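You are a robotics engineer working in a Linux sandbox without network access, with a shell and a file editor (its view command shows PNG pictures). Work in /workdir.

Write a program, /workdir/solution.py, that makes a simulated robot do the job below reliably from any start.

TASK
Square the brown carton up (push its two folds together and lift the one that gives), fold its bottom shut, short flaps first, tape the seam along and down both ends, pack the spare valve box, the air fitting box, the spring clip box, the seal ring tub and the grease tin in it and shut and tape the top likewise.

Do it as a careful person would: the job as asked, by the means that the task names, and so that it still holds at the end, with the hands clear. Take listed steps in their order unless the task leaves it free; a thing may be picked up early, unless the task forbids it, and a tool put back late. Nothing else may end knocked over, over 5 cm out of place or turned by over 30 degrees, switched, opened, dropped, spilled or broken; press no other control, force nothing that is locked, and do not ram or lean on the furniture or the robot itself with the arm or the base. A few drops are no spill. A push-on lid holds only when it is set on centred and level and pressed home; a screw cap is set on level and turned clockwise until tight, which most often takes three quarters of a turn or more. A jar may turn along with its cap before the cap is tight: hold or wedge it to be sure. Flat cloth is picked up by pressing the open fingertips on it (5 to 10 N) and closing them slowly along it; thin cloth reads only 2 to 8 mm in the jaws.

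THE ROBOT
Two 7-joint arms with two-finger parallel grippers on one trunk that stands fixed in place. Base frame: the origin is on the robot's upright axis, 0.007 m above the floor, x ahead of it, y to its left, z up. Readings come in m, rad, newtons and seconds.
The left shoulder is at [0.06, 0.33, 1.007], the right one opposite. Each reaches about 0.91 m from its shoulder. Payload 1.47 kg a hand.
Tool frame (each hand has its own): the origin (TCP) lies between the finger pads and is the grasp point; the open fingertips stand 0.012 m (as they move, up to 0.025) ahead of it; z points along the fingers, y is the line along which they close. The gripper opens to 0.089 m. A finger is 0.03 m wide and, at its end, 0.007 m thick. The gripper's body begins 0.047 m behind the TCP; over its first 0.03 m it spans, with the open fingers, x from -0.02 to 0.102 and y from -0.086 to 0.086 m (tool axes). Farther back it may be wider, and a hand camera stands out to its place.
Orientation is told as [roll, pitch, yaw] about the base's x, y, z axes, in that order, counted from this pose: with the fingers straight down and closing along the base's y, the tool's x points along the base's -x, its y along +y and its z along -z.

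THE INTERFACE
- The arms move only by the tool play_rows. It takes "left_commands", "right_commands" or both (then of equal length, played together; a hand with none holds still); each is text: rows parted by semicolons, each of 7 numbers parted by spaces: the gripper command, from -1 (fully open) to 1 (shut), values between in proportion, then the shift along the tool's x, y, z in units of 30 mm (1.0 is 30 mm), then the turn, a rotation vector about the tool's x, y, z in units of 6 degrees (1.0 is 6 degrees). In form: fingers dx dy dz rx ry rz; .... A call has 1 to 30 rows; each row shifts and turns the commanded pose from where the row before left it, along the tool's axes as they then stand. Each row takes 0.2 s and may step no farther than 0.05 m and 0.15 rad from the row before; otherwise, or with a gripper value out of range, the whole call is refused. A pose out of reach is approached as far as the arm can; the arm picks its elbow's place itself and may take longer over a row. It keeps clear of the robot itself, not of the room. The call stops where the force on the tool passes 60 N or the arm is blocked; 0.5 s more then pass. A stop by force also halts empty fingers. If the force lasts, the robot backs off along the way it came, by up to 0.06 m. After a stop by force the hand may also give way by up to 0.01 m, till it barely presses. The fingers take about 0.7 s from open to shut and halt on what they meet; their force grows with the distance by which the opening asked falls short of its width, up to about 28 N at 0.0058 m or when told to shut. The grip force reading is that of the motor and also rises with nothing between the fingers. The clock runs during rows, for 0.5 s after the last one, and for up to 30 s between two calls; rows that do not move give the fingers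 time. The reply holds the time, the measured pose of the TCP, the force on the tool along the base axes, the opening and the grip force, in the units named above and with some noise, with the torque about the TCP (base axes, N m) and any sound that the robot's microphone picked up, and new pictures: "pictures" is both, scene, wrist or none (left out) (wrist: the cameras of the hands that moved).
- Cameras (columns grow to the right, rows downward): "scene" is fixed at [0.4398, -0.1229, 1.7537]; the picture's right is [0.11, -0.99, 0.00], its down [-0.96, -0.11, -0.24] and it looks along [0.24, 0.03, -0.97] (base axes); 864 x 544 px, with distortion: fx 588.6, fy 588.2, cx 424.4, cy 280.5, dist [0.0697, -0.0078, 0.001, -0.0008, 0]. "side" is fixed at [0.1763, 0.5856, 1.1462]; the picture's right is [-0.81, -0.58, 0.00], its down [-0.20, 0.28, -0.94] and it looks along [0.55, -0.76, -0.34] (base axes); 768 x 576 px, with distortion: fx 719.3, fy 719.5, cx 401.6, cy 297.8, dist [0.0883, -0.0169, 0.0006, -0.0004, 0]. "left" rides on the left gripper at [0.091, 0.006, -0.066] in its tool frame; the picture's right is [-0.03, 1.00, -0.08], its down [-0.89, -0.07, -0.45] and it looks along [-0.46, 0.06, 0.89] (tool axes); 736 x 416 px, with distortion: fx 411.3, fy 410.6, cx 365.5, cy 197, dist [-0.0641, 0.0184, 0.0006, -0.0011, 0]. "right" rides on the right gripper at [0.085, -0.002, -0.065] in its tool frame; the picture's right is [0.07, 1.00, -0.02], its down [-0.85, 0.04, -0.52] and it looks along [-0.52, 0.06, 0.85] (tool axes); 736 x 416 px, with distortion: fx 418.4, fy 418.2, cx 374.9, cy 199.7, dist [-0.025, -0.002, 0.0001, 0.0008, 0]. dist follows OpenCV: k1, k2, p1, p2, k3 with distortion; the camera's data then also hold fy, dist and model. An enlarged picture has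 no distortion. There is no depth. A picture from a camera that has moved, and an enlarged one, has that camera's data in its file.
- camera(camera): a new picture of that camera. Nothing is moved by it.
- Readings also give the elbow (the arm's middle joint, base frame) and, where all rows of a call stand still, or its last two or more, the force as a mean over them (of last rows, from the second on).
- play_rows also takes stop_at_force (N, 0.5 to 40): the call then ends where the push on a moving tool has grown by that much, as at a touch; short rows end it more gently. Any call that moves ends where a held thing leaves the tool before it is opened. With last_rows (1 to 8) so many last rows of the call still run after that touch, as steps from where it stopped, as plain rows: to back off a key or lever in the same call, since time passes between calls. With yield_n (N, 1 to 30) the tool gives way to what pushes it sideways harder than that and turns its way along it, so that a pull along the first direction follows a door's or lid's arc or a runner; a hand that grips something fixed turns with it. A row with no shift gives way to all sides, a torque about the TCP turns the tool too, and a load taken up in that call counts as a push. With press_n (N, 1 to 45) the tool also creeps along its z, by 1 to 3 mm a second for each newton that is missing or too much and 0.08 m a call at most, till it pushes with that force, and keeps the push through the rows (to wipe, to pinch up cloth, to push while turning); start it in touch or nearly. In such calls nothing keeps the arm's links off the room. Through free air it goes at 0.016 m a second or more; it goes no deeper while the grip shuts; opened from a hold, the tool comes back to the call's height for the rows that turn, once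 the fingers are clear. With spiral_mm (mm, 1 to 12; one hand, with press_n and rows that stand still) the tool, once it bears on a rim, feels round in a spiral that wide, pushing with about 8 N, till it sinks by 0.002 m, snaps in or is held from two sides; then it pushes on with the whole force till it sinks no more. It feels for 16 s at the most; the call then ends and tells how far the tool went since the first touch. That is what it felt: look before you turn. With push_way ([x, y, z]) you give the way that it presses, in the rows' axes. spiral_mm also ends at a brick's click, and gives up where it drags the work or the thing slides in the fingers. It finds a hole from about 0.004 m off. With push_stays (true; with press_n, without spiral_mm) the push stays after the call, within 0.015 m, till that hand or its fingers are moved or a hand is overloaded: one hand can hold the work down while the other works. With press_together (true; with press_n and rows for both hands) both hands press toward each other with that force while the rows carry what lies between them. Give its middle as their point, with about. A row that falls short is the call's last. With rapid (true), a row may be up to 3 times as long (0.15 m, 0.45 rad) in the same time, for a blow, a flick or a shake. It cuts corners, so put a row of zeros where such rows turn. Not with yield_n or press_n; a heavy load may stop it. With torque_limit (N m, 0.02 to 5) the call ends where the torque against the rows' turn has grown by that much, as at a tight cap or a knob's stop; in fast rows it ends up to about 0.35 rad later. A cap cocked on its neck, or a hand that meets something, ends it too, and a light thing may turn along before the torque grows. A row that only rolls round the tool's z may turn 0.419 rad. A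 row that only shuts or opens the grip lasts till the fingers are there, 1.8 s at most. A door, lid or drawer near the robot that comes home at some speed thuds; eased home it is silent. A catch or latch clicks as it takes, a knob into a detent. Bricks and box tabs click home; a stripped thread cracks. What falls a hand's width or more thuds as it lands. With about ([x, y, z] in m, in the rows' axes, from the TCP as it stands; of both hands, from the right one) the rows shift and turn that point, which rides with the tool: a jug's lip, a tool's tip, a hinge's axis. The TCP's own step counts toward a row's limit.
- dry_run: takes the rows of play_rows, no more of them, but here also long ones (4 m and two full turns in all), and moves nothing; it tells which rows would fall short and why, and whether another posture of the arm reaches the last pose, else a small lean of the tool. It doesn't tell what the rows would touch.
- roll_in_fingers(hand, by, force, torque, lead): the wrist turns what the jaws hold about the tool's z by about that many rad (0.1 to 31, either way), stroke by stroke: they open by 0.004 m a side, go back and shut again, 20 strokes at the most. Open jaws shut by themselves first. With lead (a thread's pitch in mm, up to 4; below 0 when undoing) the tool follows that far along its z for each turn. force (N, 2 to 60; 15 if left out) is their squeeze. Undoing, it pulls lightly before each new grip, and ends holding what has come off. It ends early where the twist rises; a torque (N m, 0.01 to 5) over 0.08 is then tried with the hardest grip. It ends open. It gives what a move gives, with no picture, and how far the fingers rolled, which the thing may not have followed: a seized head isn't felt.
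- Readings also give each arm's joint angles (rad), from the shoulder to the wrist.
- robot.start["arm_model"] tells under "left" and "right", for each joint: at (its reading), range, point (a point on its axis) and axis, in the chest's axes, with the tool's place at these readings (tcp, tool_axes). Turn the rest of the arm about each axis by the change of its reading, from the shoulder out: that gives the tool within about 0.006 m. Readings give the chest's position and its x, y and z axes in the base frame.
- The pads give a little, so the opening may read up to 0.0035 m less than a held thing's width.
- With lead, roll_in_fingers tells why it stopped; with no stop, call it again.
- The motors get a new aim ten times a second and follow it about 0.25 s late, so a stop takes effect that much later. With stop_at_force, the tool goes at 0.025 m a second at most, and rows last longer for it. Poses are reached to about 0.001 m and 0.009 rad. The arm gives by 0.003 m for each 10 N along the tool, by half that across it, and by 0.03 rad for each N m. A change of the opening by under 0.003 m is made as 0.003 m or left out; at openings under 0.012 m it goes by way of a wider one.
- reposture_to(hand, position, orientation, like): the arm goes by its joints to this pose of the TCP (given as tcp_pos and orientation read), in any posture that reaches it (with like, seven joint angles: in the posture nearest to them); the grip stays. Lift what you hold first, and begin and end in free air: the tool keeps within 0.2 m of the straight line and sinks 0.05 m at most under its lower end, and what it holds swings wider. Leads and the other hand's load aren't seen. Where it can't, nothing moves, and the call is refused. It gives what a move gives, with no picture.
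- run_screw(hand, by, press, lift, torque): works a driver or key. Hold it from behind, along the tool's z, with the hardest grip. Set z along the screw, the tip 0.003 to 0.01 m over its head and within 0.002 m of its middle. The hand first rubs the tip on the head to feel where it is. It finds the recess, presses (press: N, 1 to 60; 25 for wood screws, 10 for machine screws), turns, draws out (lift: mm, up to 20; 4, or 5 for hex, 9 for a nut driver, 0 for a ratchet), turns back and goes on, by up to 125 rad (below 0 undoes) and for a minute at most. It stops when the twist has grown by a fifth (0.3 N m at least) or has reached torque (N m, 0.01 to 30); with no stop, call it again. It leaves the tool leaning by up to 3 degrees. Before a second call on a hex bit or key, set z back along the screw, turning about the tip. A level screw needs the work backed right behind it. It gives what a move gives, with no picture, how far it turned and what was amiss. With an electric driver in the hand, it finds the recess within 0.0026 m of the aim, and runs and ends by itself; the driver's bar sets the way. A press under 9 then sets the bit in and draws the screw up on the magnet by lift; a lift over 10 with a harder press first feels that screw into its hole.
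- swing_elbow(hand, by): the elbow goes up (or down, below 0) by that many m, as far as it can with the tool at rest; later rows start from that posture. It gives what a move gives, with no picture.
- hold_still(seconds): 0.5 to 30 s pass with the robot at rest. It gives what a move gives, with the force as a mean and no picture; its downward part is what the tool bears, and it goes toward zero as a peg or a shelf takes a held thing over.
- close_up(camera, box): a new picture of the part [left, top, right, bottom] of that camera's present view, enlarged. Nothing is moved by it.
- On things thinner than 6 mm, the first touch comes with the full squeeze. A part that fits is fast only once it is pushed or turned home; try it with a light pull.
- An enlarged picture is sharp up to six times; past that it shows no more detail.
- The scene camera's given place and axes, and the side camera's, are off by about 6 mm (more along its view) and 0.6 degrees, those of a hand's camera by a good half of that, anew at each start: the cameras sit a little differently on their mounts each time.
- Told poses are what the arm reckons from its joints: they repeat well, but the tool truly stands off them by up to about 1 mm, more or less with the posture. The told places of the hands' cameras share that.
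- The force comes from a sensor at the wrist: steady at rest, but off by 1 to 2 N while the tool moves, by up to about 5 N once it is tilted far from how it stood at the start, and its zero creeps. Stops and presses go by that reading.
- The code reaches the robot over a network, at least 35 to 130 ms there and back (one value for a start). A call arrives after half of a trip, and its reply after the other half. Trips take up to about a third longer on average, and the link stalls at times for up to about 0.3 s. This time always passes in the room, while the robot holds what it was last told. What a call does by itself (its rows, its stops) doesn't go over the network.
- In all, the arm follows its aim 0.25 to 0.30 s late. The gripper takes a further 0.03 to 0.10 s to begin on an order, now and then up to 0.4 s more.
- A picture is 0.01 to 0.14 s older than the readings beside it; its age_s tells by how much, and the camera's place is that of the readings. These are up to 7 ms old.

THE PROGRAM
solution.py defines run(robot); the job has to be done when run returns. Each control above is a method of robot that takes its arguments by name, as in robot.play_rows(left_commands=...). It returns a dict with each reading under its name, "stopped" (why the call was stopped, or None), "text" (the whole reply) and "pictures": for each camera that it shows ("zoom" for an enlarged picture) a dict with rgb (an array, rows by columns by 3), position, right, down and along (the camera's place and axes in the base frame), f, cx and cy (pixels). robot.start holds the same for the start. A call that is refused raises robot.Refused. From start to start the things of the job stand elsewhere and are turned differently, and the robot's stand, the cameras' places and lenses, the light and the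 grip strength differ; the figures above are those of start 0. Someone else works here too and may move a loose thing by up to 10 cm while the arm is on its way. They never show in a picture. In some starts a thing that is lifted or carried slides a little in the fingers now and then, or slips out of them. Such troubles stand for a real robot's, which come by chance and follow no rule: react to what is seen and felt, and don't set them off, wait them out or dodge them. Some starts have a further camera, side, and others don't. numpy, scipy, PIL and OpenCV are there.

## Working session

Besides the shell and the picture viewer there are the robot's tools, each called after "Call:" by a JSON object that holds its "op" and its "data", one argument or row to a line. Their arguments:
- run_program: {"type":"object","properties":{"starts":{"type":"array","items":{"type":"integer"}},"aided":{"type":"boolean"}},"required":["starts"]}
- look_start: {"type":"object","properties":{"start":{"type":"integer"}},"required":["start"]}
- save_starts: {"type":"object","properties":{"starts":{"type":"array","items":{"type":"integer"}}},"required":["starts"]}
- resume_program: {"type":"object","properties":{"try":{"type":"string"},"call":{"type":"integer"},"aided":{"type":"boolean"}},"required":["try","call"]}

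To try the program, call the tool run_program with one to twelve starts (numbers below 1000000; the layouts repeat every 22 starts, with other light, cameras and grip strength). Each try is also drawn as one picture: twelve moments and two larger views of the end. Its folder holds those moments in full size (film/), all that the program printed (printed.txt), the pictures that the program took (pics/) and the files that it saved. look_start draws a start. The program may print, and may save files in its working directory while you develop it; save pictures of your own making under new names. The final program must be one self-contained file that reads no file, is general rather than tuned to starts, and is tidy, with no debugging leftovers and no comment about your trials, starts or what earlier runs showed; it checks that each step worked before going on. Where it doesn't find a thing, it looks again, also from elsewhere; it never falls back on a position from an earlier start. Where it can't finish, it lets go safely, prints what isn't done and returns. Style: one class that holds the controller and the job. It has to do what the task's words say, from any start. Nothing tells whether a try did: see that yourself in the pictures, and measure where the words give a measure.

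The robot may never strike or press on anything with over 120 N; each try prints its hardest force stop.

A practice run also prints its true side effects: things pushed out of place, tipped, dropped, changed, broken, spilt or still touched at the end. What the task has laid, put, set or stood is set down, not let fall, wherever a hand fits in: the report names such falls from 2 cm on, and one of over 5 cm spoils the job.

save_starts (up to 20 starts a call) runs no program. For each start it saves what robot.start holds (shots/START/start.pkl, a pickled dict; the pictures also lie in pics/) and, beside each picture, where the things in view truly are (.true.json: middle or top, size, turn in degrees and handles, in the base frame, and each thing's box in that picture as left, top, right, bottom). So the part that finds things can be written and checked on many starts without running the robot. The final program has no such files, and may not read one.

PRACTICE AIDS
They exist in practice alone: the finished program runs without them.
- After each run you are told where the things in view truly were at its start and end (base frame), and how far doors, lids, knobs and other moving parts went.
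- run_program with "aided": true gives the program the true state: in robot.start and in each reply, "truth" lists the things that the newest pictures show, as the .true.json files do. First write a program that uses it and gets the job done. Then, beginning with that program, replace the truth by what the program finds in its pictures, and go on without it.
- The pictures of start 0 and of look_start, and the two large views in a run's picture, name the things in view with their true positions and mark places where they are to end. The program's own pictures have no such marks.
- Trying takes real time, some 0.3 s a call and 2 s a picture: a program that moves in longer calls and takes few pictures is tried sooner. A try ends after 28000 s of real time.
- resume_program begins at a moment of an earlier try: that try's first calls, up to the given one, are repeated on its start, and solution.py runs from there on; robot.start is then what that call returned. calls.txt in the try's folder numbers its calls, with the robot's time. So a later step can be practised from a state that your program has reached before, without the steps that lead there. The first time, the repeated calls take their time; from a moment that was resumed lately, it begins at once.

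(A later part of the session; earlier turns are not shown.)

```bash
cd /workdir && cat src/a_head.py src/b_ctl.py src/c_see.py
```

```text
"""Squares up a carton, shuts and tapes its bottom, packs five items, and shuts and tapes its top.

Lengths are in metres and angles in degrees. A pose is a pair: position and rotation matrix. A heading is a
level direction, counted from the base's x axis.
"""
import itertools

import cv2
import numpy as np
from scipy.optimize import least_squares
from scipy.spatial.transform import Rotation

X, Y, Z = np.eye(3)
DOWN = np.diag([-1.0, 1.0, -1.0])
HANDS = ("left", "right")

# The robot.
OPEN = 0.0888
STIFFNESS = 1150.0  # N/m at the tool
TIP = np.array([0, 0, 0.024])  # the end of the shut fingers, in the tool frame
PITCHES = (10, 25, 40)  # at which the left hand can take an item from the table
POSTURE_PIN = [0.19, 0.87, 1.08, 1.91, -1.95, 1.31, 0.54]
POSTURE_TAPE = [-0.73, 0.6, 0.9, 1.3, 0.46, 1.1, 1.87]
POSTURE_TIP = {"left": [0.45, 0.46, -0.33, 2.03, 2.11, 1.19, -2.25],
               "right": [0.16, 0.8, -0.72, 1.69, 1.83, 1.86, -2.08]}

# The carton: half its inside length and width, its board and flaps, and the height of its walls' middle
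# over the table in each of the three ways in which it rests.
HALF_LENGTH, HALF_WIDTH, BOARD, FLAP = 0.12, 0.085, 0.0036, 0.086
HALF_HEIGHT = 0.052  # from the walls' middle to the hinge of a long flap
SHORT_DROP = 0.0045  # how much lower the short flaps are hinged
ON_SIDE, ON_FLAPS, ON_BOTTOM = 0.0886, 0.1355, 0.0538
ACROSS, ASKEW = 90, 150  # headings of its length: for work from both ends, and for folding, packing and taping

# The tape gun's frame: the origin is the roller's middle, x points from the handle toward the roller, and z is
# up while the gun lies on its side.
GUN_HALF_WIDTH = 0.029
GUN_GRIP = np.array([-0.190, 0.033, 0.002])
GUN_MIDDLE = np.array([-0.1415, 0.0505, 0])
GUN_HUB = np.array([-0.102, 0.060, 0.025])
ROLLER = 0.0115

# The items in the order of packing. size: usual length, width and height. slot: where it is set down, along and
# across the carton. turn, pitch: how the hand stands there. lead: how far ahead of its middle it is gripped.
# sweep: whether it is then pushed over to the wall, where the open hand does not fit.
ITEMS = {
    "spare valve box": dict(size=(0.095, 0.046, 0.038), round=False, slot=(0.054, -0.002), turn=0, pitch=4,
                            lead=0.014, sweep=True),
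    "spring clip box": dict(size=(0.080, 0.044, 0.030), round=False, slot=(-0.057, -0.002), turn=0, pitch=23,
                            lead=-0.020, sweep=True),
    "seal ring tub": dict(size=(0.050, 0.050, 0.040), round=True, slot=(0.011, 0.007), turn=47, pitch=19,
                          lead=0, sweep=False),
    "air fitting box": dict(size=(0.075, 0.050, 0.034), round=False, slot=(-0.064, 0.032), turn=34, pitch=30,
                            lead=-0.012, sweep=False),
    "grease tin": dict(size=(0.052, 0.052, 0.032), round=True, slot=(0.074, 0.015), turn=-33, pitch=-14,
                       lead=0, sweep=False),
}


def unit(vector):
    return np.asarray(vector, float) / np.linalg.norm(vector)


def sin(angle):
    return np.sin(np.radians(angle))


def cos(angle):
    return np.cos(np.radians(angle))


def wrap(angle):
    return (angle + 180) % 360 - 180


def level(heading):
    return np.array([cos(heading), sin(heading), 0])


def heading_of(vector):
    return np.degrees(np.arctan2(vector[1], vector[0]))


def turn(axis, angle):
    return Rotation.from_rotvec(unit(axis) * np.radians(angle)).as_matrix()


def tool(heading, pitch=0, roll=0):
    """Fingers down and the camera toward heading; pitch swings the fingers that way, roll to the left of it."""
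    return turn(Z, heading) @ turn(X, roll) @ turn(Y, -pitch) @ np.diag([1.0, -1.0, -1.0])


def placed(point, rotation, spot=TIP):
    """The pose that brings a spot of the tool to a point."""
    return point - rotation @ spot, rotation


def shifted(pose, by):
    return pose[0] + by, pose[1]


def touching(point, normal, rotation):
    """The pose in which the shut fingers just touch a surface at a point."""
    way = -rotation.T @ normal
    corner = np.append(np.clip(4 * way[:2], -1, 1) * [0.010, 0.002], TIP[2] - 0.005)
    return placed(point, rotation, corner + 0.005 * way)


def distance_to(thing, points):
    """How far points are from an upright box or cylinder."""
    local = (np.atleast_2d(points) - thing["foot"]) @ turn(Z, thing["heading"])
    half = np.array(thing["size"][:2]) / 2
    if thing["round"]:
        aside = np.linalg.norm(local[:, :2], axis=1) - half[0]
    else:
        beyond = np.abs(local[:, :2]) - half
        aside = np.linalg.norm(np.maximum(beyond, 0), axis=1) + np.minimum(beyond.max(axis=1), 0)
    return np.maximum(aside, local[:, 2] - thing["size"][2])


def outline_of(thing):
    """Points round the foot of an upright box or cylinder."""
    ring = np.array([level(angle) for angle in range(0, 360, 15)])
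    if not thing["round"]:
        ring /= np.abs(ring).max(axis=1, keepdims=True)
    return thing["foot"] + (ring * thing["size"] / 2) @ turn(Z, thing["heading"]).T


def hand_points(pose, opening):
    """The outermost points of a hand: fingers, knuckles, body, camera and wrist."""
    spots = []
    for side in (1, -1):
        for x in (-0.0155, 0, 0.0155):
            spots += [(x, side * (opening / 2 + 0.0065), 0.022), (x, side * (opening / 2 + 0.0125), 0.008),
                      (x, side * opening / 2, 0.022)]
        spots += [(0, side * (0.054 + 0.38 * opening), -0.055), (-0.056, side * 0.017, -0.082),
                  (0.11, side * 0.021, -0.07), (0, side * 0.05, -0.16), (side * 0.05, 0, -0.16)]
    return pose[0] + np.array(spots) @ pose[1].T


def project(picture, points):
    """The pixels at which a picture shows points."""
    axes = np.array([picture["right"], picture["down"], picture["along"]])
    local = (points - np.asarray(picture["position"])) @ axes.T
    x, y = local[..., 0] / local[..., 2], local[..., 1] / local[..., 2]
    k1, k2, p1, p2, k3 = picture.get("dist", np.zeros(5))
    r2 = x * x + y * y
    gain = 1 + r2 * (k1 + r2 * (k2 + r2 * k3))
    u = x * gain + 2 * p1 * x * y + p2 * (r2 + 2 * x * x)
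    v = y * gain + p1 * (r2 + 2 * y * y) + 2 * p2 * x * y
    return np.stack([picture["f"] * u + picture["cx"], picture.get("fy", picture["f"]) * v + picture["cy"]], -1)


def on_level(picture, pixels, height):
    """The points at a height that a picture shows at pixels."""
    lens = np.array([[picture["f"], 0, picture["cx"]], [0, picture.get("fy", picture["f"]), picture["cy"]], [0, 0, 1]])
    pixels = np.asarray(pixels, float).reshape(-1, 1, 2)
    flat = cv2.undistortPoints(pixels, lens, np.asarray(picture.get("dist", np.zeros(5)), float)).reshape(-1, 2)
    rays = flat @ np.array([picture["right"], picture["down"]]) + picture["along"]
    return picture["position"] + rays * (height - picture["position"][2]) / rays[:, 2:]


class CartonPacker:
    """The controller and the job. A step that cannot be done raises RuntimeError."""

    def __init__(self, robot):
        self.robot = robot
        self.now = robot.start
        self.arms = {hand: self.read_arm(hand) for hand in HANDS}
        self.aim = {hand: self.pose(hand) for hand in HANDS}
        self.opening = {hand: self.now[hand + "_opening"] for hand in HANDS}
        self.holding = {hand: False for hand in HANDS}
        self.sounds = []
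        self.table = 0.76  # its height: a guess for the first look, then felt
        self.edges = []  # its front and left edge, each as an inward normal and a distance
        self.spot = None  # where on it the carton is worked on
        self.foot, self.heading, self.middle = None, ACROSS, ON_SIDE  # how the carton rests
        self.items = {}  # those that are on the table
        self.gun = None  # the tape gun's pose on the table
        self.gun_home = None
        self.gun_in_hand = None

    # ------------------------------------------------------------------------------------------------ kinematics

    def read_arm(self, hand):
        start = self.robot.start
        model = start["arm_model"][hand]
        axes, origin = np.array(start["chest axes"]), np.array(start["chest position"])
        return dict(at=np.array(model["at"]), range=np.array(model["range"]).T,
                    points=np.array(model["point"]) @ axes + origin,
                    axes=np.array([unit(axis) for axis in np.array(model["axis"]) @ axes]),
                    tcp=np.array(model["tcp"]) @ axes + origin,
                    rotation=Rotation.from_matrix((np.array(model["tool_axes"]) @ axes).T).as_matrix())

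    def forward(self, hand, joints):
        """The tool's pose at these joint angles, and the Jacobian."""
        arm = self.arms[hand]
        turns = Rotation.from_rotvec(arm["axes"] * (joints - arm["at"])[:, None]).as_matrix()
        rotation, shift = np.eye(3), np.zeros(3)
        points, axes = np.empty((7, 3)), np.empty((7, 3))
        for i in range(7):
            points[i], axes[i] = rotation @ arm["points"][i] + shift, rotation @ arm["axes"][i]
            rotation = rotation @ turns[i]
            shift = points[i] - rotation @ arm["points"][i]
        tcp = rotation @ arm["tcp"] + shift
        return (tcp, rotation @ arm["rotation"]), np.vstack([np.cross(axes, tcp - points).T, 0.3 * axes.T])

    def inverse(self, hand, pose, like=None):
        """Joint angles for a pose, near a posture; by default the one with the elbow up."""
        if like is None:
            side = 1 if hand == "left" else -1
            bearing = self.bearing(hand, pose[0])
            roll = wrap(heading_of(pose[1][:, 0]) - bearing)
            like = [-side * np.radians(bearing), 0.4, 0, 1.5, 0, 1.0, side * np.radians(roll)]
        joints = np.array(like, float)
        low, high = self.arms[hand]["range"]
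        for _ in range(200):
            (tcp, rotation), jacobian = self.forward(hand, joints)
            error = np.append(pose[0] - tcp, 0.3 * Rotation.from_matrix(pose[1] @ rotation.T).as_rotvec())
            size = np.linalg.norm(error)
            if size < 3e-4:
                return joints
            step = jacobian.T @ np.linalg.solve(jacobian @ jacobian.T + (1e-5 + 0.02 * size) * np.eye(6), error)
            joints = np.clip(joints + step * min(1, 0.4 / np.abs(step).max()), low + 0.02, high - 0.02)
        raise RuntimeError(f"the {hand} arm does not reach {np.round(pose[0], 3)}")

    def bearing(self, hand, point):
        return heading_of(point - self.arms[hand]["points"][0])

    def within_reach(self, hand, pose):
        """Whether the wrist is near enough to the shoulder in this pose."""
        along = pose[1][:, 2]
        wrist = pose[0] - 0.247 * along - self.arms[hand]["points"][0]
        return np.linalg.norm(wrist - 0.076 * unit(wrist - along * (wrist @ along))) < 0.632

    # ---------------------------------------------------------------------------------------------------- motion

    def call(self, control, **arguments):
        reply = getattr(self.robot, control)(**arguments)
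        if "left_tcp_pos" in reply:
            self.now = reply
        for line in reply["text"].splitlines():
            if line.startswith("heard:"):
                self.sounds += [sound.strip() for sound in line[6:].split(",")]
        return reply

    def pose(self, hand):
        rotation = Rotation.from_euler("xyz", self.now[hand + "_orientation"]).as_matrix() @ DOWN
        return np.array(self.now[hand + "_tcp_pos"]), rotation

    def force(self, hand):
        return np.array(self.now[hand + "_wrist_force"])

    def has_hold(self, hand):
        """Whether something keeps the jaws from the opening that was asked."""
        return self.now[hand + "_opening"] > self.opening[hand] + 0.004

    def move(self, speed=0.2, spin=40, **ways):
        """Takes the hands named (left=, right=) through a pose or a list of poses, in step.

        With stop_at_force, it returns whether a touch ended the move. It also ends where a held thing is lost.
        """
        options = {key: ways.pop(key) for key in list(ways) if key not in HANDS}
        ways = {hand: [way] if isinstance(way, tuple) else way for hand, way in ways.items()}
        steps, last = [], {hand: self.aim[hand] for hand in ways}
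        for poses in zip(*ways.values()):
            goal = dict(zip(ways, poses))
            shifts = {hand: goal[hand][0] - last[hand][0] for hand in ways}
            turns = {hand: Rotation.from_matrix(last[hand][1].T @ goal[hand][1]).as_rotvec() for hand in ways}
            seconds = max(max(np.linalg.norm(shifts[hand]) / speed, np.degrees(np.linalg.norm(turns[hand])) / spin)
                          for hand in ways)
            for part in np.linspace(0, 1, int(seconds / 0.2) + 2)[1:]:
                steps.append({hand: (last[hand][0] + part * shifts[hand],
                                     last[hand][1] @ Rotation.from_rotvec(part * turns[hand]).as_matrix())
                              for hand in ways})
            last = goal
        for first in range(0, len(steps), 30):
            chunk = steps[first:first + 30]
            commands = {hand + "_commands": ";".join(self.row(hand, step[hand]) for step in chunk) for hand in ways}
            reply = self.call("play_rows", **commands, **options)
            short = "out of reach" in reply["text"]
            if not (reply["stopped"] or short):
                continue
            self.aim.update({hand: self.pose(hand) for hand in ways})
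            if short:
                raise RuntimeError("a pose was out of reach")
            if "left the tool" not in reply["stopped"]:
                if "stop_at_force" in options:
                    return True
                raise RuntimeError("a move was stopped: " + reply["stopped"])
            if any(self.holding[hand] and not self.has_hold(hand) for hand in ways):
                return False
            done = np.argmin([sum(np.linalg.norm(step[hand][0] - self.aim[hand][0])
                                  + 0.1 * np.linalg.norm(step[hand][1] - self.aim[hand][1]) for hand in ways)
                              for step in chunk])
            rest = {hand: [step[hand] for step in steps[first + done:]] for hand in ways}
            return self.move(speed, spin, **rest, **options)
        return False

    def row(self, hand, pose):
        """The row that takes a hand on from its aim to a pose, which becomes its aim."""
        position, rotation = self.aim[hand]
        self.aim[hand] = pose
        numbers = [np.clip(1 - 2 * self.opening[hand] / OPEN, -1, 1), *(rotation.T @ (pose[0] - position) / 0.03),
                   *(Rotation.from_matrix(rotation.T @ pose[1]).as_rotvec(degrees=True) / 6)]
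        return " ".join(f"{number:.5f}" for number in numbers)

    def move_pairs(self, pairs, **options):
        return self.move(left=[pair[0] for pair in pairs], right=[pair[1] for pair in pairs], **options)

    def shift(self, hand, *steps, **options):
        """Moves a hand by one vector after another."""
        return self.move(**{hand: [shifted(self.aim[hand], by) for by in np.cumsum(steps, axis=0)]}, **options)

    def fingers(self, hand, opening):
        self.opening[hand] = opening
        self.move(**{hand: self.aim[hand]})

    def travel(self, hand, pose, like=None):
        """Takes an arm through free air to a pose, in a chosen posture."""
        goal = self.inverse(hand, pose, like)
        for parts in (1, 3, 8):
            start = np.array(self.now[hand + "_joint angles"])
            try:
                for part in range(1, parts + 1):
                    joints = start + (goal - start) * part / parts
                    self.reposture(hand, pose if part == parts else self.forward(hand, joints)[0], joints)
                return
            except self.robot.Refused:
                continue
        raise RuntimeError(f"the {hand} arm found no way to {np.round(pose[0], 3)}")

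    def reposture(self, hand, pose, joints):
        for _ in range(3):
            reply = self.call("reposture_to", hand=hand, position=pose[0].tolist(), like=joints.tolist(),
                              orientation=Rotation.from_matrix(pose[1] @ DOWN).as_euler("xyz").tolist())
            self.aim[hand] = self.pose(hand)
            if not reply["stopped"]:
                return
            if "left the tool" not in reply["stopped"]:
                break
        raise RuntimeError("a move was stopped: " + reply["stopped"])

    def rest(self, hand):
        """Takes an arm up and out of the way, to where its camera overlooks its side of the table."""
        self.travel(hand, (np.array([0.57, 0.24 if hand == "left" else -0.5, 1.22]), tool(0, 36)))

    def press_down(self, hand, force, depth=0.03):
        """Lowers a hand until it touches, and then presses with a force."""
        if not self.shift(hand, -depth * Z, stop_at_force=3):
            return False
        self.shift(hand, -(force - 2) / STIFFNESS * Z, speed=0.04)
        return True

    def drag(self, hand, start, end, opening, force):
        """Presses the fingertips on a thing at one pose and slides it over the table to another."""
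        self.travel(hand, shifted(start, 0.09 * Z))
        self.opening[hand] = opening
        self.move(**{hand: shifted(start, 0.015 * Z)}, speed=0.1)
        if self.press_down(hand, force):
            self.move(**{hand: shifted(end, (self.aim[hand][0][2] - end[0][2]) * Z)}, speed=0.07, spin=15)
        self.shift(hand, 0.1 * Z)

    # ---------------------------------------------------------------------------------------------------- seeing

    def picture(self, camera):
        if camera in HANDS and not self.holding[camera] and self.opening[camera] < OPEN:
            self.fingers(camera, OPEN)
        return self.call("camera", camera=camera)["pictures"][camera]

    def overlook_carton(self):
        """A picture of the work spot, from high above it."""
        self.travel("right", (self.spot + [-0.05, -0.04, 0.52], tool(0, 33)))
        return self.picture("right")

    def look_for_items(self, names):
        self.rest("left")
        self.find_items([self.picture("left")], names)

    def look_closely(self, hand, name, pose):
        self.travel(hand, shifted(pose, 0.03 * Z - 0.075 * pose[1][:, 2]))
        before = self.items[name]
        self.find_items([self.picture(hand)], [name])
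        return np.linalg.norm(self.items[name]["foot"] - before["foot"]) < 0.015

    def look_at_sleeve(self):
        return self.find_sleeve(self.overlook_carton())

    def look_at_carton(self, shut):
        self.find_carton(self.overlook_carton(), shut)

    def look_at_gun(self):
        self.rest("right")
        self.find_gun(self.picture("right"))

    def gun_is_still_there(self):
        before = self.gun
        self.find_gun(self.picture("right"))
        return np.linalg.norm(self.gun[0] - before[0]) < 0.02

    def look_at_ends(self):
        """Pictures of the near and the far end wall."""
        pictures = []
        for hand, along, across, heading in (("left", 0.28, 0.11, -65), ("right", -0.25, -0.15, 62)):
            lens = self.at(along, across, self.middle + 0.25)
            self.travel(hand, placed(lens, tool(heading, 68), np.array([0.088, 0, -0.066])))
            pictures.append(self.picture(hand))
            self.rest(hand)
        return pictures
```

```bash
cd /workdir && sed -n 1,340p src/d_job.py
```

```text
    # ------------------------------------------------------------------------------------------ clearing the table

    def get_bearings(self):
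        """Finds the table, its height and what is on it, and picks the spot to work on."""
        for hand in HANDS:
            self.rest(hand)
        pictures = [self.picture(hand) for hand in HANDS]
        self.find_edges(pictures)
        self.survey(pictures)
        things = [*self.items.values(), self.flat_carton()]
        free = max((point for point in self.table_points(0.05) if self.within_reach("left", (point, tool(0, 8)))),
                   key=lambda point: min(distance_to(thing, point)[0] for thing in things))
        rotation = tool(self.bearing("left", free), 15)
        self.travel("left", touching(free + 0.12 * Z, Z, rotation))
        self.opening["left"] = 0
        self.shift("left", -0.09 * Z, speed=0.08)
        if not self.shift("left", -0.07 * Z, stop_at_force=3):
            raise RuntimeError("the table was not felt")
        position, rotation = self.pose("left")
        self.table = (position + rotation @ [-0.0135, 0, TIP[2] - 0.002])[2] - 0.002
        self.shift("left", 0.1 * Z)
        self.rest("left")
        self.find_edges(pictures)
        self.survey(pictures)
        normal, distance = self.edges[0]
        x = max(0.6, (distance + 0.07 * normal[1]) / normal[0] + 0.133)
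        y = min(-0.05, 0.33 - np.sqrt(max(0.7 ** 2 - (x - 0.06) ** 2, 0)))
        self.spot = np.array([x, y, self.table])

    def table_points(self, margin):
        """A grid over the left part of the table."""
        points = np.array([(x, y, self.table) for x in np.arange(0.46, 0.9, 0.015) for y in np.arange(-0.1, 0.5, 0.015)])
        return points[self.inside_table(points) > margin]

    def inside_table(self, points):
        return np.min([points @ normal - distance for normal, distance in self.edges], axis=0)

    def flat_carton(self):
        return dict(foot=self.at(-HALF_WIDTH, 0, 0), heading=self.heading, size=(0.42, 0.275, 0.013), round=False)

    def standing_carton(self):
        return dict(foot=self.spot, heading=ASKEW, size=(0.26, 0.19, 0.2), round=False)

    def others(self, name):
        return [item for other, item in self.items.items() if other != name]

    def grip_pose(self, item, heading, pitch, lead=0):
        point = item["foot"] + lead * level(heading) + (item["size"][2] - 0.008) * Z
        return placed(point, tool(heading, pitch), np.array([0, 0, 0.012]))

    def room_for_hand(self, pose, item, obstacles):
        points = hand_points(pose, item["size"][1] + 0.016)
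        return min([distance_to(thing, points).min() for thing in obstacles], default=1)

    def plan_grip(self, item, obstacles, pitches, lead=0, least_room=0.002):
        """The heading and pitch from which the left hand takes an item best, or None."""
        bearing = self.bearing("left", item["foot"])
        headings = bearing + np.arange(-90, 91, 15) if item["round"] else item["heading"] + np.array([0, 180])
        choices = []
        for heading, pitch in itertools.product(headings, pitches):
            pose = self.grip_pose(item, heading, pitch, lead)
            aside = abs(wrap(heading - bearing))
            if aside < 125 and self.within_reach("left", pose) and self.within_reach("left", shifted(pose, 0.1 * Z)):
                room = self.room_for_hand(pose, item, obstacles)
                if room > least_room:
                    choices.append((min(room, 0.015) - 3e-5 * (aside + abs(pitch)), heading, pitch))
        return max(choices)[1:] if choices else None

    def out_of_the_way(self, item):
        return outline_of(item)[:, 1].min() > self.spot[1] + 0.18

    def ready_to_pack(self, name, items):
        """Whether an item is out of the carton's way and can be gripped as its slot asks."""
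        item, kind = items[name], ITEMS[name]
        obstacles = [self.standing_carton()] + [items[other] for other in items if other != name]
        return self.out_of_the_way(item) and bool(self.plan_grip(item, obstacles, [kind["pitch"]], kind["lead"]))

    def plan_parking(self, name, pitch, carton):
        """A place out of the way for an item; at best one where it is ready to pack and hinders no other."""
        ready = [other for other in self.items if other != name and self.ready_to_pack(other, self.items)]
        obstacles = self.others(name) + [carton]
        shoulder = self.arms["left"]["points"][0]
        points = self.table_points(0.04)
        points = points[(points[:, 1] > self.spot[1] + 0.215) & (distance_to(self.items[name], points) > 0)]
        best_range = 0.66 + 0.004 * ITEMS[name]["pitch"]
        cost = np.abs(np.linalg.norm((points - shoulder)[:, :2], axis=1) - best_range) + 0.2 * points[:, 1]
        free = []
        for room, aside in itertools.product((0.012, 0.005), (0, 30, -30, 60, -60, 90)):
            for point in points[np.argsort(cost)]:
                item = dict(self.items[name], foot=point, heading=self.bearing("left", point) + aside)
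                outline, pose = outline_of(item), self.grip_pose(item, item["heading"], pitch)
                if (self.inside_table(outline).min() < 0.02 or outline[:, 1].min() < self.spot[1] + 0.19
                        or min(distance_to(thing, outline).min() for thing in obstacles) < 0.01 + room
                        or not self.within_reach("left", pose) or self.room_for_hand(pose, item, obstacles) < room):
                    continue
                grown = dict(item, size=np.add(item["size"], (room, room, 0)),
                             foot=point + 0.008 * level(self.bearing("left", point)))
                if all(self.ready_to_pack(other, {**self.items, name: grown}) for other in [name] + ready):
                    return item
                free.append(item)
        if not free:
            raise RuntimeError(f"there is no room to put the {name} aside")
        return free[0]

    def plan_pull(self, name, carton):
        """The nearest place to which an item can be slid and where it can then be gripped, or None."""
        item, obstacles = self.items[name], self.others(name) + [carton]
        points, outline = self.table_points(0.07), outline_of(item)
        gaps = [min(distance_to(thing, outline).min() - 0.001, 0.012) for thing in obstacles]
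        for point in points[np.argsort(np.linalg.norm(points - item["foot"], axis=1))]:
            path = np.vstack([outline + part * (point - item["foot"]) for part in np.linspace(0.1, 1, 10)])
            beyond = dict(item, foot=point + 0.025 * level(self.bearing("left", point)))
            if (all(distance_to(thing, path).min() > gap for thing, gap in zip(obstacles, gaps))
                    and self.plan_grip(dict(item, foot=point), obstacles, (10, 25), least_room=0.01)
                    and self.plan_grip(beyond, [], (10, 25))):
                return point
        return None

    def make_room(self):
        """Puts aside the items that are in the carton's way or too far off to be gripped."""
        def waiting():
            return [name for name, item in self.items.items()
                    if not (self.out_of_the_way(item) and self.plan_grip(item, [], PITCHES))]

        for _ in range(20):
            if not waiting():
                self.look_for_items(list(ITEMS))
                if not waiting():
                    return
            self.rearrange(waiting(), self.flat_carton())
        raise RuntimeError("the items could not be put aside")

    def rearrange(self, names, carton):
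        """Parks one of these items. If none can be gripped, it slides one clear, or else parks a neighbour."""
        names = sorted(names, key=lambda name: self.items[name]["foot"][0])
        if any(self.put_aside(name, carton) for name in names):
            return
        for name in names:
            point = self.plan_pull(name, carton)
            if point is not None:
                self.pull(name, point)
                return
        neighbours = sorted(set(self.items) - set(names),
                            key=lambda name: np.linalg.norm(self.items[name]["foot"] - self.items[names[0]]["foot"]))
        if not any(self.put_aside(name, carton) for name in neighbours):
            raise RuntimeError("these cannot be reached: " + ", ".join(names))

    def put_aside(self, name, carton):
        """Moves an item to a parking place; returns whether there is a way to grip it."""
        grip = self.plan_grip(self.items[name], self.others(name) + [carton], PITCHES)
        if grip:
            parked = self.plan_parking(name, grip[1], carton)
            if self.pick(name, *grip):
                self.park(name, parked, grip[1])
        return bool(grip)

    def pull(self, name, point):
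        """Slides an item to a point, with the fingertips of the nearer hand on its top."""
        foot, top = self.items[name]["foot"], self.items[name]["size"][2] * Z
        hand = "left" if foot[1] > 0 else "right"
        for pitch in (20, 35, 45, 52, 58):
            rotation = tool(self.bearing(hand, foot), pitch)
            if self.within_reach(hand, touching(foot + top, Z, rotation)):
                break
        if self.look_closely(hand, name, touching(foot + top, Z, rotation)):
            start = touching(self.items[name]["foot"] + top, Z, rotation)
            self.drag(hand, start, touching(point + top, Z, rotation), 0, 26)
        self.rest(hand)
        self.look_for_items(list(self.items))

    def pick(self, name, heading, pitch, lead=0):
        """Lifts an item with the left hand. If that fails, it looks anew where the items are."""
        if not self.look_closely("left", name, self.grip_pose(self.items[name], heading, pitch)):
            return False
        item = self.items[name]
        if not item["round"]:
            heading += wrap(2 * (item["heading"] - heading)) / 2
        pose = self.grip_pose(item, heading, pitch, lead)
        self.opening["left"] = item["size"][1] + 0.016
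        self.move(left=[shifted(pose, 0.055 * Z), shifted(pose, 0.032 * Z)], speed=0.12)
        if not self.move(left=pose, stop_at_force=5):
            self.fingers("left", item["size"][1] - 0.014)
            self.holding["left"] = self.has_hold("left")
            item["size"] = (item["size"][0], self.now["left_opening"] + 0.001, item["size"][2])
        self.move(left=shifted(pose, 0.07 * Z), speed=0.12)
        return self.still_carrying()

    def still_carrying(self):
        """Whether the left hand has its item; if not, it looks anew where the items are."""
        if self.holding["left"] and self.has_hold("left"):
            return True
        self.holding["left"] = False
        self.look_for_items(list(self.items))
        return False

    def set_down(self, item, pose):
        """Lowers the held item from 0.03 m above a pose until it stands, and lets go."""
        self.move(left=shifted(pose, -0.008 * Z), stop_at_force=3)
        self.holding["left"] = False
        self.fingers("left", item["size"][1] + 0.006)

    def park(self, name, parked, pitch):
        parked["size"] = self.items[name]["size"]
        pose = self.grip_pose(parked, parked["heading"], pitch)
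        self.move(left=[self.halfway(shifted(pose, 0.07 * Z)), shifted(pose, 0.07 * Z), shifted(pose, 0.03 * Z)])
        if self.still_carrying():
            self.set_down(parked, pose)
            self.shift("left", 0.1 * Z)
            self.items[name] = parked

    def halfway(self, pose):
        """A pose halfway to another, by which the left hand turns the way that its wrist allows."""
        position, rotation = self.aim["left"]
        bearing = self.bearing("left", position)
        here, there = (wrap(heading_of(axes[:, 0]) - bearing) for axes in (rotation, pose[1]))
        return (position + pose[0]) / 2, turn(Z, (there - here) / 2) @ rotation

    # --------------------------------------------------------------------------------------------- squaring it up

    def at(self, along, across, height):
        """A point by the carton: along its length toward the left, across it away from the robot, over the table."""
        return self.foot + along * level(self.heading) + across * level(self.heading - 90) + height * Z

    def square_up(self):
        for _ in range(9):
            angle = self.look_at_sleeve()
            if angle > 81:
                return
            if angle > 14:
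                self.set_creases()
            elif np.linalg.norm(self.foot - self.spot) > 0.015 or abs(self.heading - ACROSS) > 5:
                self.slide_flat_carton()
            else:
                self.open_sleeve()
        raise RuntimeError("the carton does not stay square")

    def slide_flat_carton(self):
        spot = np.array([-0.0135, 0, 0.012])
        start = placed(self.at(-HALF_WIDTH, 0, 0.012), tool(self.heading - 90, 15), spot)
        end = placed(self.spot - HALF_WIDTH * level(ACROSS), tool(ACROSS - 90, 15), spot)
        self.drag("right", start, end, OPEN, 8)

    def open_sleeve(self):
        """Pushes the flat carton's two folds together, and lifts the right one along its arc."""
        edge = np.array([-0.015, 0, 0.0215])

        def hands(angle, force):
            give, climb = force / STIFFNESS, np.interp(angle, [55, 90], [0, 0.06])
            left = self.at(HALF_LENGTH + 0.002 - give - climb * cos(angle), 0, 0.001 + climb * sin(angle))
            right = self.at(give - HALF_LENGTH - 0.003 - 2 * HALF_WIDTH * cos(angle), 0,
                            2 * HALF_WIDTH * sin(angle) - 0.005 - angle / 15000)
            return (placed(left, tool(self.heading, -np.clip(angle - 60, 0, 35)), edge),
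                    placed(right, tool(self.heading - 180, -np.clip(angle - 45, 0, 20)), edge))

        beside = hands(2, -16)
        for hand, pose in zip(HANDS, beside):
            self.travel(hand, shifted(pose, 0.1 * Z))
            self.opening[hand] = 0.055
        self.move_pairs([[shifted(pose, 0.02 * Z) for pose in beside]], speed=0.1)
        if not self.move_pairs([[shifted(pose, 0.002 * Z) for pose in beside]], stop_at_force=4):
            self.move_pairs([hands(2, -8), hands(2, 24)], speed=0.025)
            arc = [(5, 24), (10, 18), (20, 10), (30, 6), (45, 4), (60, 3), (75, 2), (90, 1), (100, 1)]
            self.move_pairs([hands(*step) for step in arc], speed=0.045)
            self.move_pairs([hands(angle, -4) for angle in (85, 70, 55, 40)] + [hands(25, -25)], speed=0.1)
        self.move(**{hand: shifted(self.aim[hand], 0.15 * Z + side * 0.03 * level(self.heading))
                     for hand, side in zip(HANDS, (1, -1))})
        self.rest("left")

    def set_creases(self):
        """Pins the half open carton by a flap and folds it well past square, so that it springs back to square."""
        away, edge = level(self.heading - 90), np.array([-0.015, 0, 0.0215])
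        pin = placed(self.at(-0.02, -0.121, 0), tool(self.heading - 180, 0, 55))
        self.travel("left", shifted(pin, 0.11 * Z - 0.09 * away), POSTURE_PIN)
        self.opening.update(left=0, right=0.055)
        self.move(left=[shifted(pin, 0.018 * Z - 0.03 * away), shifted(pin, 0.018 * Z)], speed=0.1)
        self.move(left=shifted(pin, -0.003 * Z), speed=0.03)

        def on_fold(angle, gap=0.003):
            point = self.at(-HALF_LENGTH - gap - 2 * HALF_WIDTH * cos(angle), 0, 2 * HALF_WIDTH * sin(angle) - 0.012)
            return placed(point, tool(self.heading - 180, -20), edge)

        def on_wall(angle, gap=BOARD):
            point = self.at(-HALF_LENGTH - 0.158 * cos(angle) - gap * sin(angle), 0,
                            BOARD + 0.158 * sin(angle) - gap * cos(angle))
            return placed(point, tool(self.heading - 180, -np.clip(110 - angle, 0, 20)), edge)

        self.travel("right", shifted(on_fold(16, 0.02), 0.15 * Z))
        self.move(right=on_fold(16, 0.02))
        self.move(right=[on_fold(angle) for angle in (20, 35, 50, 70, 85)]
                  + [on_wall(angle) for angle in (95, 105, 120, 135)], speed=0.07)
        self.call("hold_still", seconds=14)
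        self.move(right=[on_wall(angle, 0.008) for angle in (120, 100, 80, 65)], speed=0.08)
        self.shift("right", 0.12 * Z)
        self.shift("left", 0.022 * Z, -0.06 * away, 0.2 * Z + 0.15 * Y)
        self.rest("left")

    # ------------------------------------------------------------------------------------------ turning it about

    def clasp(self, point, heading, pitch, inward, gap):
        """The poses of both hands with their fingertips a gap away from the carton's end walls."""
        return [touching(point + side * (HALF_LENGTH + BOARD + gap) * level(heading), side * level(heading),
                         tool(heading - 90, pitch) @ turn(X, -side * inward)) for side in (1, -1)]

    def tip_over(self, *rests):
        """Tips the carton away from the robot between both hands, a quarter turn for each rest that is given."""
        def hands(foot, heading, height, tipped, gap):
            offset = turn(level(heading), tipped) @ (0.03 * Z - 0.03 * level(heading - 90))
            return self.clasp(foot + height * Z + offset, heading, 75 - tipped, 65, gap)

        for hand, pose in zip(HANDS, hands(self.foot, self.heading, 0.21, 0, 0.06)):
            self.travel(hand, pose, POSTURE_TIP[hand])
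            self.opening[hand] = 0
        for middle in rests:
            here = (self.foot, self.heading)
            self.move_pairs([hands(*here, 0.19, 0, 0.05), hands(*here, self.middle, 0, 0.04)], speed=0.1)
            before = self.force("left") - self.force("right")
            self.move_pairs([hands(*here, self.middle, 0, -0.007)], speed=0.05)
            if (self.force("left") - self.force("right") - before) @ level(self.heading) < 5:
                raise RuntimeError("the carton was not felt between the hands")
            self.move_pairs([hands(self.foot + part * (self.spot - self.foot),
                                   self.heading + part * (ACROSS - self.heading), 0.19, 90 * part, -0.007)
                             for part in np.linspace(0, 1, 7)] + [hands(self.spot, ACROSS, middle + 0.012, 90, -0.007)],
                            speed=0.15, spin=35)
            self.foot, self.heading, self.middle = self.spot, ACROSS, middle
            self.move_pairs([hands(self.spot, ACROSS, middle - 0.002, 90, -0.007)], speed=0.03)
            self.move_pairs([hands(self.spot, ACROSS, middle, 90, 0.03)], speed=0.06)
            self.move_pairs([hands(self.spot, ACROSS, 0.21, tipped, 0.06) for tipped in (90, 45, 0)])
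        self.move_pairs([hands(self.spot, ACROSS, 0.3, 0, 0.08)])
        self.rest("left")
        self.look_at_carton(shut=False)

    def turn_askew(self):
        """Turns the open carton on the spot, by its near long flap."""
        for _ in range(3):
            def pinch(part):
                heading = self.heading + part * (ASKEW - self.heading)
                point = self.foot + part * (self.spot - self.foot) - (HALF_WIDTH + BOARD / 2) * level(heading - 90)
                return point + (self.middle + HALF_HEIGHT + 0.07) * Z, tool(heading - 180)
```

```bash
cd /workdir && sed -n 340,660p src/d_job.py
```

```text
            self.travel("right", shifted(pinch(0), 0.09 * Z))
            self.fingers("right", 0.06)
            self.move(right=pinch(0), speed=0.1)
            self.fingers("right", 0)
            lag = 0.045 * level(ASKEW) * (self.middle == ON_FLAPS)  # with no bottom yet, its far wall trails
            self.move(right=[shifted(pinch(part), part * lag) for part in np.linspace(0, 1, 7)] + [pinch(1)],
                      speed=0.05, spin=30)
            self.fingers("right", 0.04)
            self.shift("right", 0.09 * Z)
            self.foot, self.heading = self.spot, ASKEW
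            self.look_at_carton(shut=False)
            if np.linalg.norm(self.foot - self.spot) < 0.02 and abs(self.heading - ASKEW) < 5:
                return
        raise RuntimeError("the carton could not be turned")

    def turn_across(self):
        """Turns the shut carton back on the spot, between both hands."""
        def hands(part, gap, lift=0):
            heading = self.heading + part * (ACROSS - self.heading)
            point = self.foot + part * (self.spot - self.foot) - 0.02 * level(heading - 90)
            return self.clasp(point + (self.middle + HALF_HEIGHT - 0.012 + lift) * Z, heading, 40, 0, gap)

        for hand, pose in zip(HANDS[::-1], hands(0, 0.022, 0.07)[::-1]):
            self.travel(hand, pose)
            self.opening[hand] = 0
        self.move_pairs([hands(0, 0.022, 0.04), hands(0, 0.022), hands(0, -0.001)], speed=0.04)
        self.move_pairs([hands(part, -0.001) for part in np.linspace(0, 1, 11)], speed=0.1, spin=25)
        self.move_pairs([hands(1, 0.025)], speed=0.05)
        self.move_pairs([hands(1, 0.06, 0.1)])
        self.foot, self.heading = self.spot, ACROSS
        self.rest("left")
        self.look_at_carton(shut=True)

    def stand_bottom_up(self):
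        self.tip_over(ON_FLAPS)
        self.turn_askew()

    def stand_upright(self):
        self.turn_across()
        self.tip_over(ON_SIDE, ON_BOTTOM)
        self.turn_askew()

    # ------------------------------------------------------------------------------------------ folding the flaps

    def on_short_flap(self, end, angle, radius, across):
        """A point on the outside of the near (1) or far (-1) short flap, and the normal there."""
        out = end * level(self.heading)
        normal = cos(angle) * out + sin(angle) * Z
        hinge = self.at(end * (HALF_LENGTH + BOARD / 2), across, self.middle + HALF_HEIGHT - SHORT_DROP)
        return hinge + radius * (cos(angle) * Z - sin(angle) * out) + BOARD / 2 * normal, normal

    def on_long_flap(self, hand, angle):
        """The pose of a hand that bears on the edge of its long flap, firmly enough to lead it by friction."""
        if hand == "left":
            side, along, rotation = 1, 0.07, tool(self.heading - 90, 0, -20)
        else:
            side, along, rotation = -1, -0.03, tool(self.heading + 90, -22)
        radius = FLAP - np.interp(angle, [0, 30, 60, 90], [0.0095, 0.0055, 0.0025, 0.0005])
        across = HALF_WIDTH + BOARD / 2 * (1 + cos(angle)) - radius * sin(angle)
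        height = self.middle + HALF_HEIGHT + radius * cos(angle) + BOARD / 2 * sin(angle)
        return placed(self.at(along, side * across, height), rotation)

    def fold_shut(self):
        """Folds the four flaps that stand up. It ends with the left hand pressing on the seam."""
        def near_flap(angle, gap=0):
            point, normal = self.on_short_flap(1, angle, np.interp(angle, [20, 55], [0.068, 0.045]), -0.027)
            return touching(point + gap * normal, normal, tool(self.heading - 180, 50))

        def far_flap(angle, gap=0):
            point, normal = self.on_short_flap(-1, angle, np.interp(angle, [0, 90], [0.062, 0.076]), -0.036)
            rotation = tool(self.heading + 90, -12, np.interp(angle, [0, 48], [18, 0]))
            return placed(point + gap * normal, rotation, np.array([0.0135, -0.046, 0.012]))

        # Both short flaps go down together; the open right hand then spans the gap and holds the two.
        self.travel("right", shifted(far_flap(0, 0.024), 0.08 * Z))
        self.fingers("right", OPEN)
        self.travel("left", shifted(near_flap(0, 0.016), 0.07 * Z))
        self.fingers("left", 0)
        self.move(left=near_flap(0, 0.016), right=far_flap(0, 0.024), speed=0.1)
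        angles = [(0, 0), (15, 15), (32, 28), (50, 38), (68, 48), (85, 60), (100, 75), (100, 90)]
        self.move_pairs([(near_flap(near), far_flap(far)) for near, far in angles]
                        + [(near_flap(100), far_flap(90, -0.011))], speed=0.05)
        self.shift("left", 0.03 * Z + 0.02 * level(self.heading), 0.12 * Z + 0.04 * level(self.heading))

        # Half folded, the left long flap keeps the short ones down, and the right hand is free for its own.
        self.move(left=shifted(self.on_long_flap("left", 0), 0.04 * Z))
        self.move(left=[self.on_long_flap("left", angle) for angle in (0, 5, 15, 30, 40, 50)], speed=0.045)
        self.shift("right", -0.12 * self.aim["right"][1][:, 2], speed=0.12)
        self.opening["right"] = 0
        self.move(right=shifted(self.on_long_flap("right", 0), 0.03 * Z), speed=0.05)
        self.move(right=[self.on_long_flap("right", angle) for angle in (0, 5, 15, 30, 45, 60, 75, 84)]
                  + [shifted(self.on_long_flap("right", 90), 0.036 * level(self.heading + 90))], speed=0.045)
        self.move(left=[self.on_long_flap("left", angle) for angle in (60, 75, 90)], speed=0.045)
        self.shift("left", -0.007 * Z, speed=0.04)
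        self.shift("right", 0.03 * Z, 0.1 * Z + 0.1 * level(self.heading + 90))
        self.shift("left", -0.011 * Z, speed=0.04)
        proud = self.pose("left")[0][2] - self.on_long_flap("left", 90)[0][2]
        if not -0.004 < proud < 0.008:
            raise RuntimeError("the flaps did not close flat")

    # ---------------------------------------------------------------------------------------------------- taping

    def holding_gun(self, gun):
        """The pose of the right hand that gives the gun a pose."""
        position, rotation = self.gun_in_hand
        return gun[0] + gun[1] @ position, gun[1] @ rotation

    def roller_at(self, along, height, slope, across=0):
        """The pose that puts the roller at a point by the seam, with the handle rising at a slope along it."""
        back = cos(slope) * level(self.heading) + sin(slope) * Z
        side = level(self.heading + 90)
        point = self.at(along, across, self.middle + HALF_HEIGHT + BOARD / 2 + height)
        return self.holding_gun((point, np.column_stack([-back, np.cross(back, side), side])))

    def carrying_pose(self):
        return np.array([0.52, -0.48, self.table + 0.3]), tool(-20, 40)

    def take_gun(self):
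        """Takes up the gun by its handle, and holds it upright beside the carton."""
        for _ in range(6):
            self.gun_in_hand = GUN_GRIP, tool(0, 38)
            self.look_at_gun()
            grip = self.holding_gun(self.gun)
            if not self.within_reach("right", shifted(grip, 0.05 * Z)):
                self.pull_gun()
                continue
            self.travel("right", shifted(grip, 0.1 * Z))
            if not self.gun_is_still_there():
                continue
            grip = self.holding_gun(self.gun)
            self.opening["right"] = 0.05
            self.move(right=shifted(grip, 0.045 * Z), speed=0.1)
            self.move(right=grip, stop_at_force=4)
            if np.linalg.norm(self.pose("right")[0] - grip[0]) < 0.008:
                self.fingers("right", 0)
                self.holding["right"] = self.has_hold("right")
            if self.holding["right"]:
                self.note_gun_in_hand()
                self.shift("right", 0.06 * Z, speed=0.05)
                self.move(right=[shifted(grip, 0.12 * Z - 0.05 * X), self.carrying_pose()], speed=0.15)
            if self.holding["right"] and self.has_hold("right"):
                self.travel("right", self.roller_at(-0.16, 0.02, 81, -0.14), POSTURE_TAPE)
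                if self.has_hold("right"):
                    self.measure_gun_in_hand()
                    return
            self.holding["right"] = False
            self.fingers("right", 0.05)
            self.shift("right", 0.08 * Z)
        raise RuntimeError("the tape gun could not be taken up")

    def pull_gun(self):
        """Slides the gun nearer by its roll, and turns its handle somewhat toward the robot."""
        hub = self.gun[0] + self.gun[1] @ GUN_HUB
        bearing = self.bearing("right", hub)
        twist = np.clip(wrap(bearing - heading_of(self.gun[1][:, 0])), -30, 30)
        spot = np.array([-0.0135, 0, 0.017])
        start = placed(hub, tool(bearing - twist / 2, 45), spot)
        self.drag("right", start, placed(hub - 0.08 * level(bearing), tool(bearing + twist / 2, 45), spot), 0.075, 14)

    def put_gun_back(self):
        """Lays the gun down where it was found, or as near to that as the arm reaches."""
        home, axes = self.gun_home
        middle = home + axes @ GUN_MIDDLE
        nearer = -level(self.bearing("right", middle))
        choices = itertools.product(np.arange(0, 0.2, 0.01), range(-60, 61, 6))
        for distance, twist in sorted(choices, key=lambda choice: np.hypot((choice[0] / 0.04) ** 2, (choice[1] / 25) ** 2)):
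            rotation = turn(Z, twist) @ axes
            self.gun = middle + distance * nearer - rotation @ GUN_MIDDLE, rotation
            pose = self.holding_gun(self.gun)
            if self.within_reach("right", shifted(pose, 0.05 * Z)):
                break
        self.travel("right", self.carrying_pose())
        self.move(right=[shifted(pose, 0.12 * Z - 0.05 * X), shifted(pose, 0.035 * Z)], speed=0.15)
        if self.has_hold("right"):
            self.move(right=shifted(pose, 0.001 * Z), speed=0.03)
        self.holding["right"] = False
        self.fingers("right", 0.05)
        self.shift("right", 0.05 * Z, 0.08 * Z - 0.04 * X)

    def bear_on_wall(self, end, height, slope):
        """Presses the roller on the near (1) or far (-1) end wall; returns how far along the hand then aims."""
        along = end * (HALF_LENGTH + BOARD + ROLLER + 0.012)
        self.move(right=self.roller_at(along, height, slope), speed=0.1)
        free, push = self.force("right"), 0
        for _ in range(8):
            along -= end * np.clip((6.3 - push) / 650, -0.004, 0.009)
            self.move(right=self.roller_at(along, height, slope), speed=0.03)
            push = end * (self.force("right") - free) @ level(self.heading)
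            if abs(push - 6.3) < 0.7:
                return along
        raise RuntimeError("the roller did not bear on the carton's end")

    def roll(self, *way):
        """Leads the roller through points; returns how often tape was heard to come off the roll."""
        self.sounds = []
        self.move(right=[self.roller_at(*point) for point in way], speed=0.04, spin=20)
        return self.sounds.count("rip")

    def tape_seam(self):
        """Lays one strip up the far end, along the seam and down the near end, and cuts it."""
        self.take_gun()
        end, low = HALF_LENGTH + BOARD, ROLLER - 0.005
        self.move(right=[self.roller_at(-0.165, -0.052, 81, -0.1), self.roller_at(-0.165, -0.052, 81)], speed=0.15)
        far = self.bear_on_wall(-1, -0.052, 81)
        laid = [self.roll((far, -0.008, 76))]
        laid.append(self.roll((-end - 0.007, 0.002, 74), (-end - 0.003, 0.008, 73), (-end + 0.005, low, 73), (-0.025, low, 73)))

        # Tape and roller hold the flaps now; the left hand makes way, and then steadies the carton from the side.
        pin = placed(self.at(0, 0.025, self.middle + HALF_HEIGHT), tool(90, -30))
        away = level(self.heading - 90)
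        lifted = shifted(self.aim["left"], 0.06 * Z + 0.01 * level(self.heading))
        self.move(left=[lifted, shifted(lifted, 0.12 * away), shifted(pin, 0.05 * Z + 0.16 * Y)])
        laid.append(self.roll((0.06, low, 60), (end - 0.008, low, 42)))
        self.move(left=shifted(pin, 0.025 * Z))
        self.move(left=shifted(pin, -0.012 * Z), speed=0.04)
        self.roll((end, ROLLER, 40), (end + 0.02, ROLLER, 40))
        near = self.bear_on_wall(1, -0.01, 39)
        laid.append(self.sounds.count("rip"))
        laid.append(self.roll((near, -0.053, 39)))
        for slope in (44, 48, 51, 54):
            self.roll((near + 0.003, -0.053, slope))
            if "snap" in self.sounds:
                break
        print(laid, slope, self.sounds)
        self.move(right=[self.roller_at(0.165, -0.05, 45), self.roller_at(0.165, 0.04, 50), self.roller_at(0.12, 0.1, 50, -0.03)],
                  left=[self.aim["left"], shifted(pin, 0.05 * Z), shifted(pin, 0.1 * Z + 0.15 * Y)], speed=0.13)
        self.put_gun_back()
        self.rest("left")
        self.look_at_carton(shut=True)
        self.look_at_ends()

    # --------------------------------------------------------------------------------------------------- packing

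    def pack(self):
        for name in ITEMS:
            self.pack_item(name)

    def pack_item(self, name):
        kind = ITEMS[name]
        self.back_up_carton()
        self.look_for_items(list(self.items))
        for _ in range(8):
            carton = self.standing_carton()
            grip = self.plan_grip(self.items[name], self.others(name) + [carton], [kind["pitch"]], kind["lead"], 0)
            if not grip:
                self.rearrange([name], carton)
            elif self.pick(name, *grip, kind["lead"]) and self.put_in(name):
                del self.items[name]
                return
        raise RuntimeError(f"the {name} could not be packed")

    def back_up_carton(self):
        """Sets the right fingertips against the carton's near long wall, so that it cannot be pushed that way."""
        away = level(self.heading - 90)
        pose = placed(self.at(0, -HALF_WIDTH - BOARD - 0.001, 0.08), tool(self.heading - 90, 60),
                      np.array([0.0145, 0, 0.012]))
        if np.linalg.norm(self.aim["right"][0] - pose[0]) > 0.02:
            self.travel("right", shifted(pose, 0.17 * Z - 0.06 * away))
            self.opening["right"] = OPEN
            self.move(right=shifted(pose, -0.03 * away))
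        self.move(right=pose, speed=0.04)

    def put_in(self, name):
        """Carries the held item over the flaps, lowers it into the middle of the carton and on into its slot."""
        kind, far = ITEMS[name], self.heading - 180
        item = dict(self.items[name], foot=self.at(*kind["slot"], 2 * BOARD))
        slot = self.grip_pose(item, far + kind["turn"], kind["pitch"], kind["lead"])
        gate = (self.at(0, 0, 0.275), tool(far, 18))
        self.move(left=(self.aim["left"][0] * [0.9, 1, 0] + gate[0][2] * Z, tool(heading_of(self.aim["left"][1][:, 0]), 18)))
        if not self.still_carrying():
            return False
        self.move(left=[self.halfway(gate), gate])
        self.move(left=[shifted(gate, -0.08 * Z), shifted(slot, 0.07 * Z), shifted(slot, 0.03 * Z)], stop_at_force=6)
        self.set_down(item, slot)
        self.move(left=shifted(slot, 0.045 * Z), speed=0.08)
        if kind["sweep"]:
            self.sweep(item, kind)
        self.move(left=[shifted(slot, 0.07 * Z), shifted(gate, -0.08 * Z), gate], speed=0.12)
        return True

    def sweep(self, item, kind):
        """Pushes a box from the middle of the carton over to the near long wall."""
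        along, (_, width, height) = kind["slot"][0] - 0.6 * kind["lead"], item["size"]

        def finger(across, lift, roll):
            return placed(self.at(along, across, height + lift), tool(self.heading - 180, kind["pitch"], roll))

        self.fingers("left", 0)
        start, end = width / 2 + 0.017, width + 0.008 - HALF_WIDTH
        self.move(left=finger(start, 0.022, 14), speed=0.08)
        self.move(left=[finger(start, -0.006, 14), finger(end, -0.006, -8)], stop_at_force=6)
        self.move(left=[finger(end + 0.01, -0.004, -8), finger(0, 0.03, 0)], speed=0.08)

    def clear_carton(self):
        self.shift("right", -0.06 * level(self.heading - 90), 0.17 * Z)
        self.rest("left")
        self.look_at_carton(shut=False)

    # --------------------------------------------------------------------------------------------------- the job

    def steps(self):
        return [("find the things", self.get_bearings),
                ("make room", self.make_room),
                ("square the carton up", self.square_up),
                ("stand it bottom up", self.stand_bottom_up),
                ("fold the bottom shut", self.fold_shut),
                ("tape the bottom", self.tape_seam),
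                ("stand it upright", self.stand_upright),
                ("pack the items", self.pack),
                ("look", self.clear_carton),
                ("fold the top shut", self.fold_shut),
                ("tape the top", self.tape_seam)]
```

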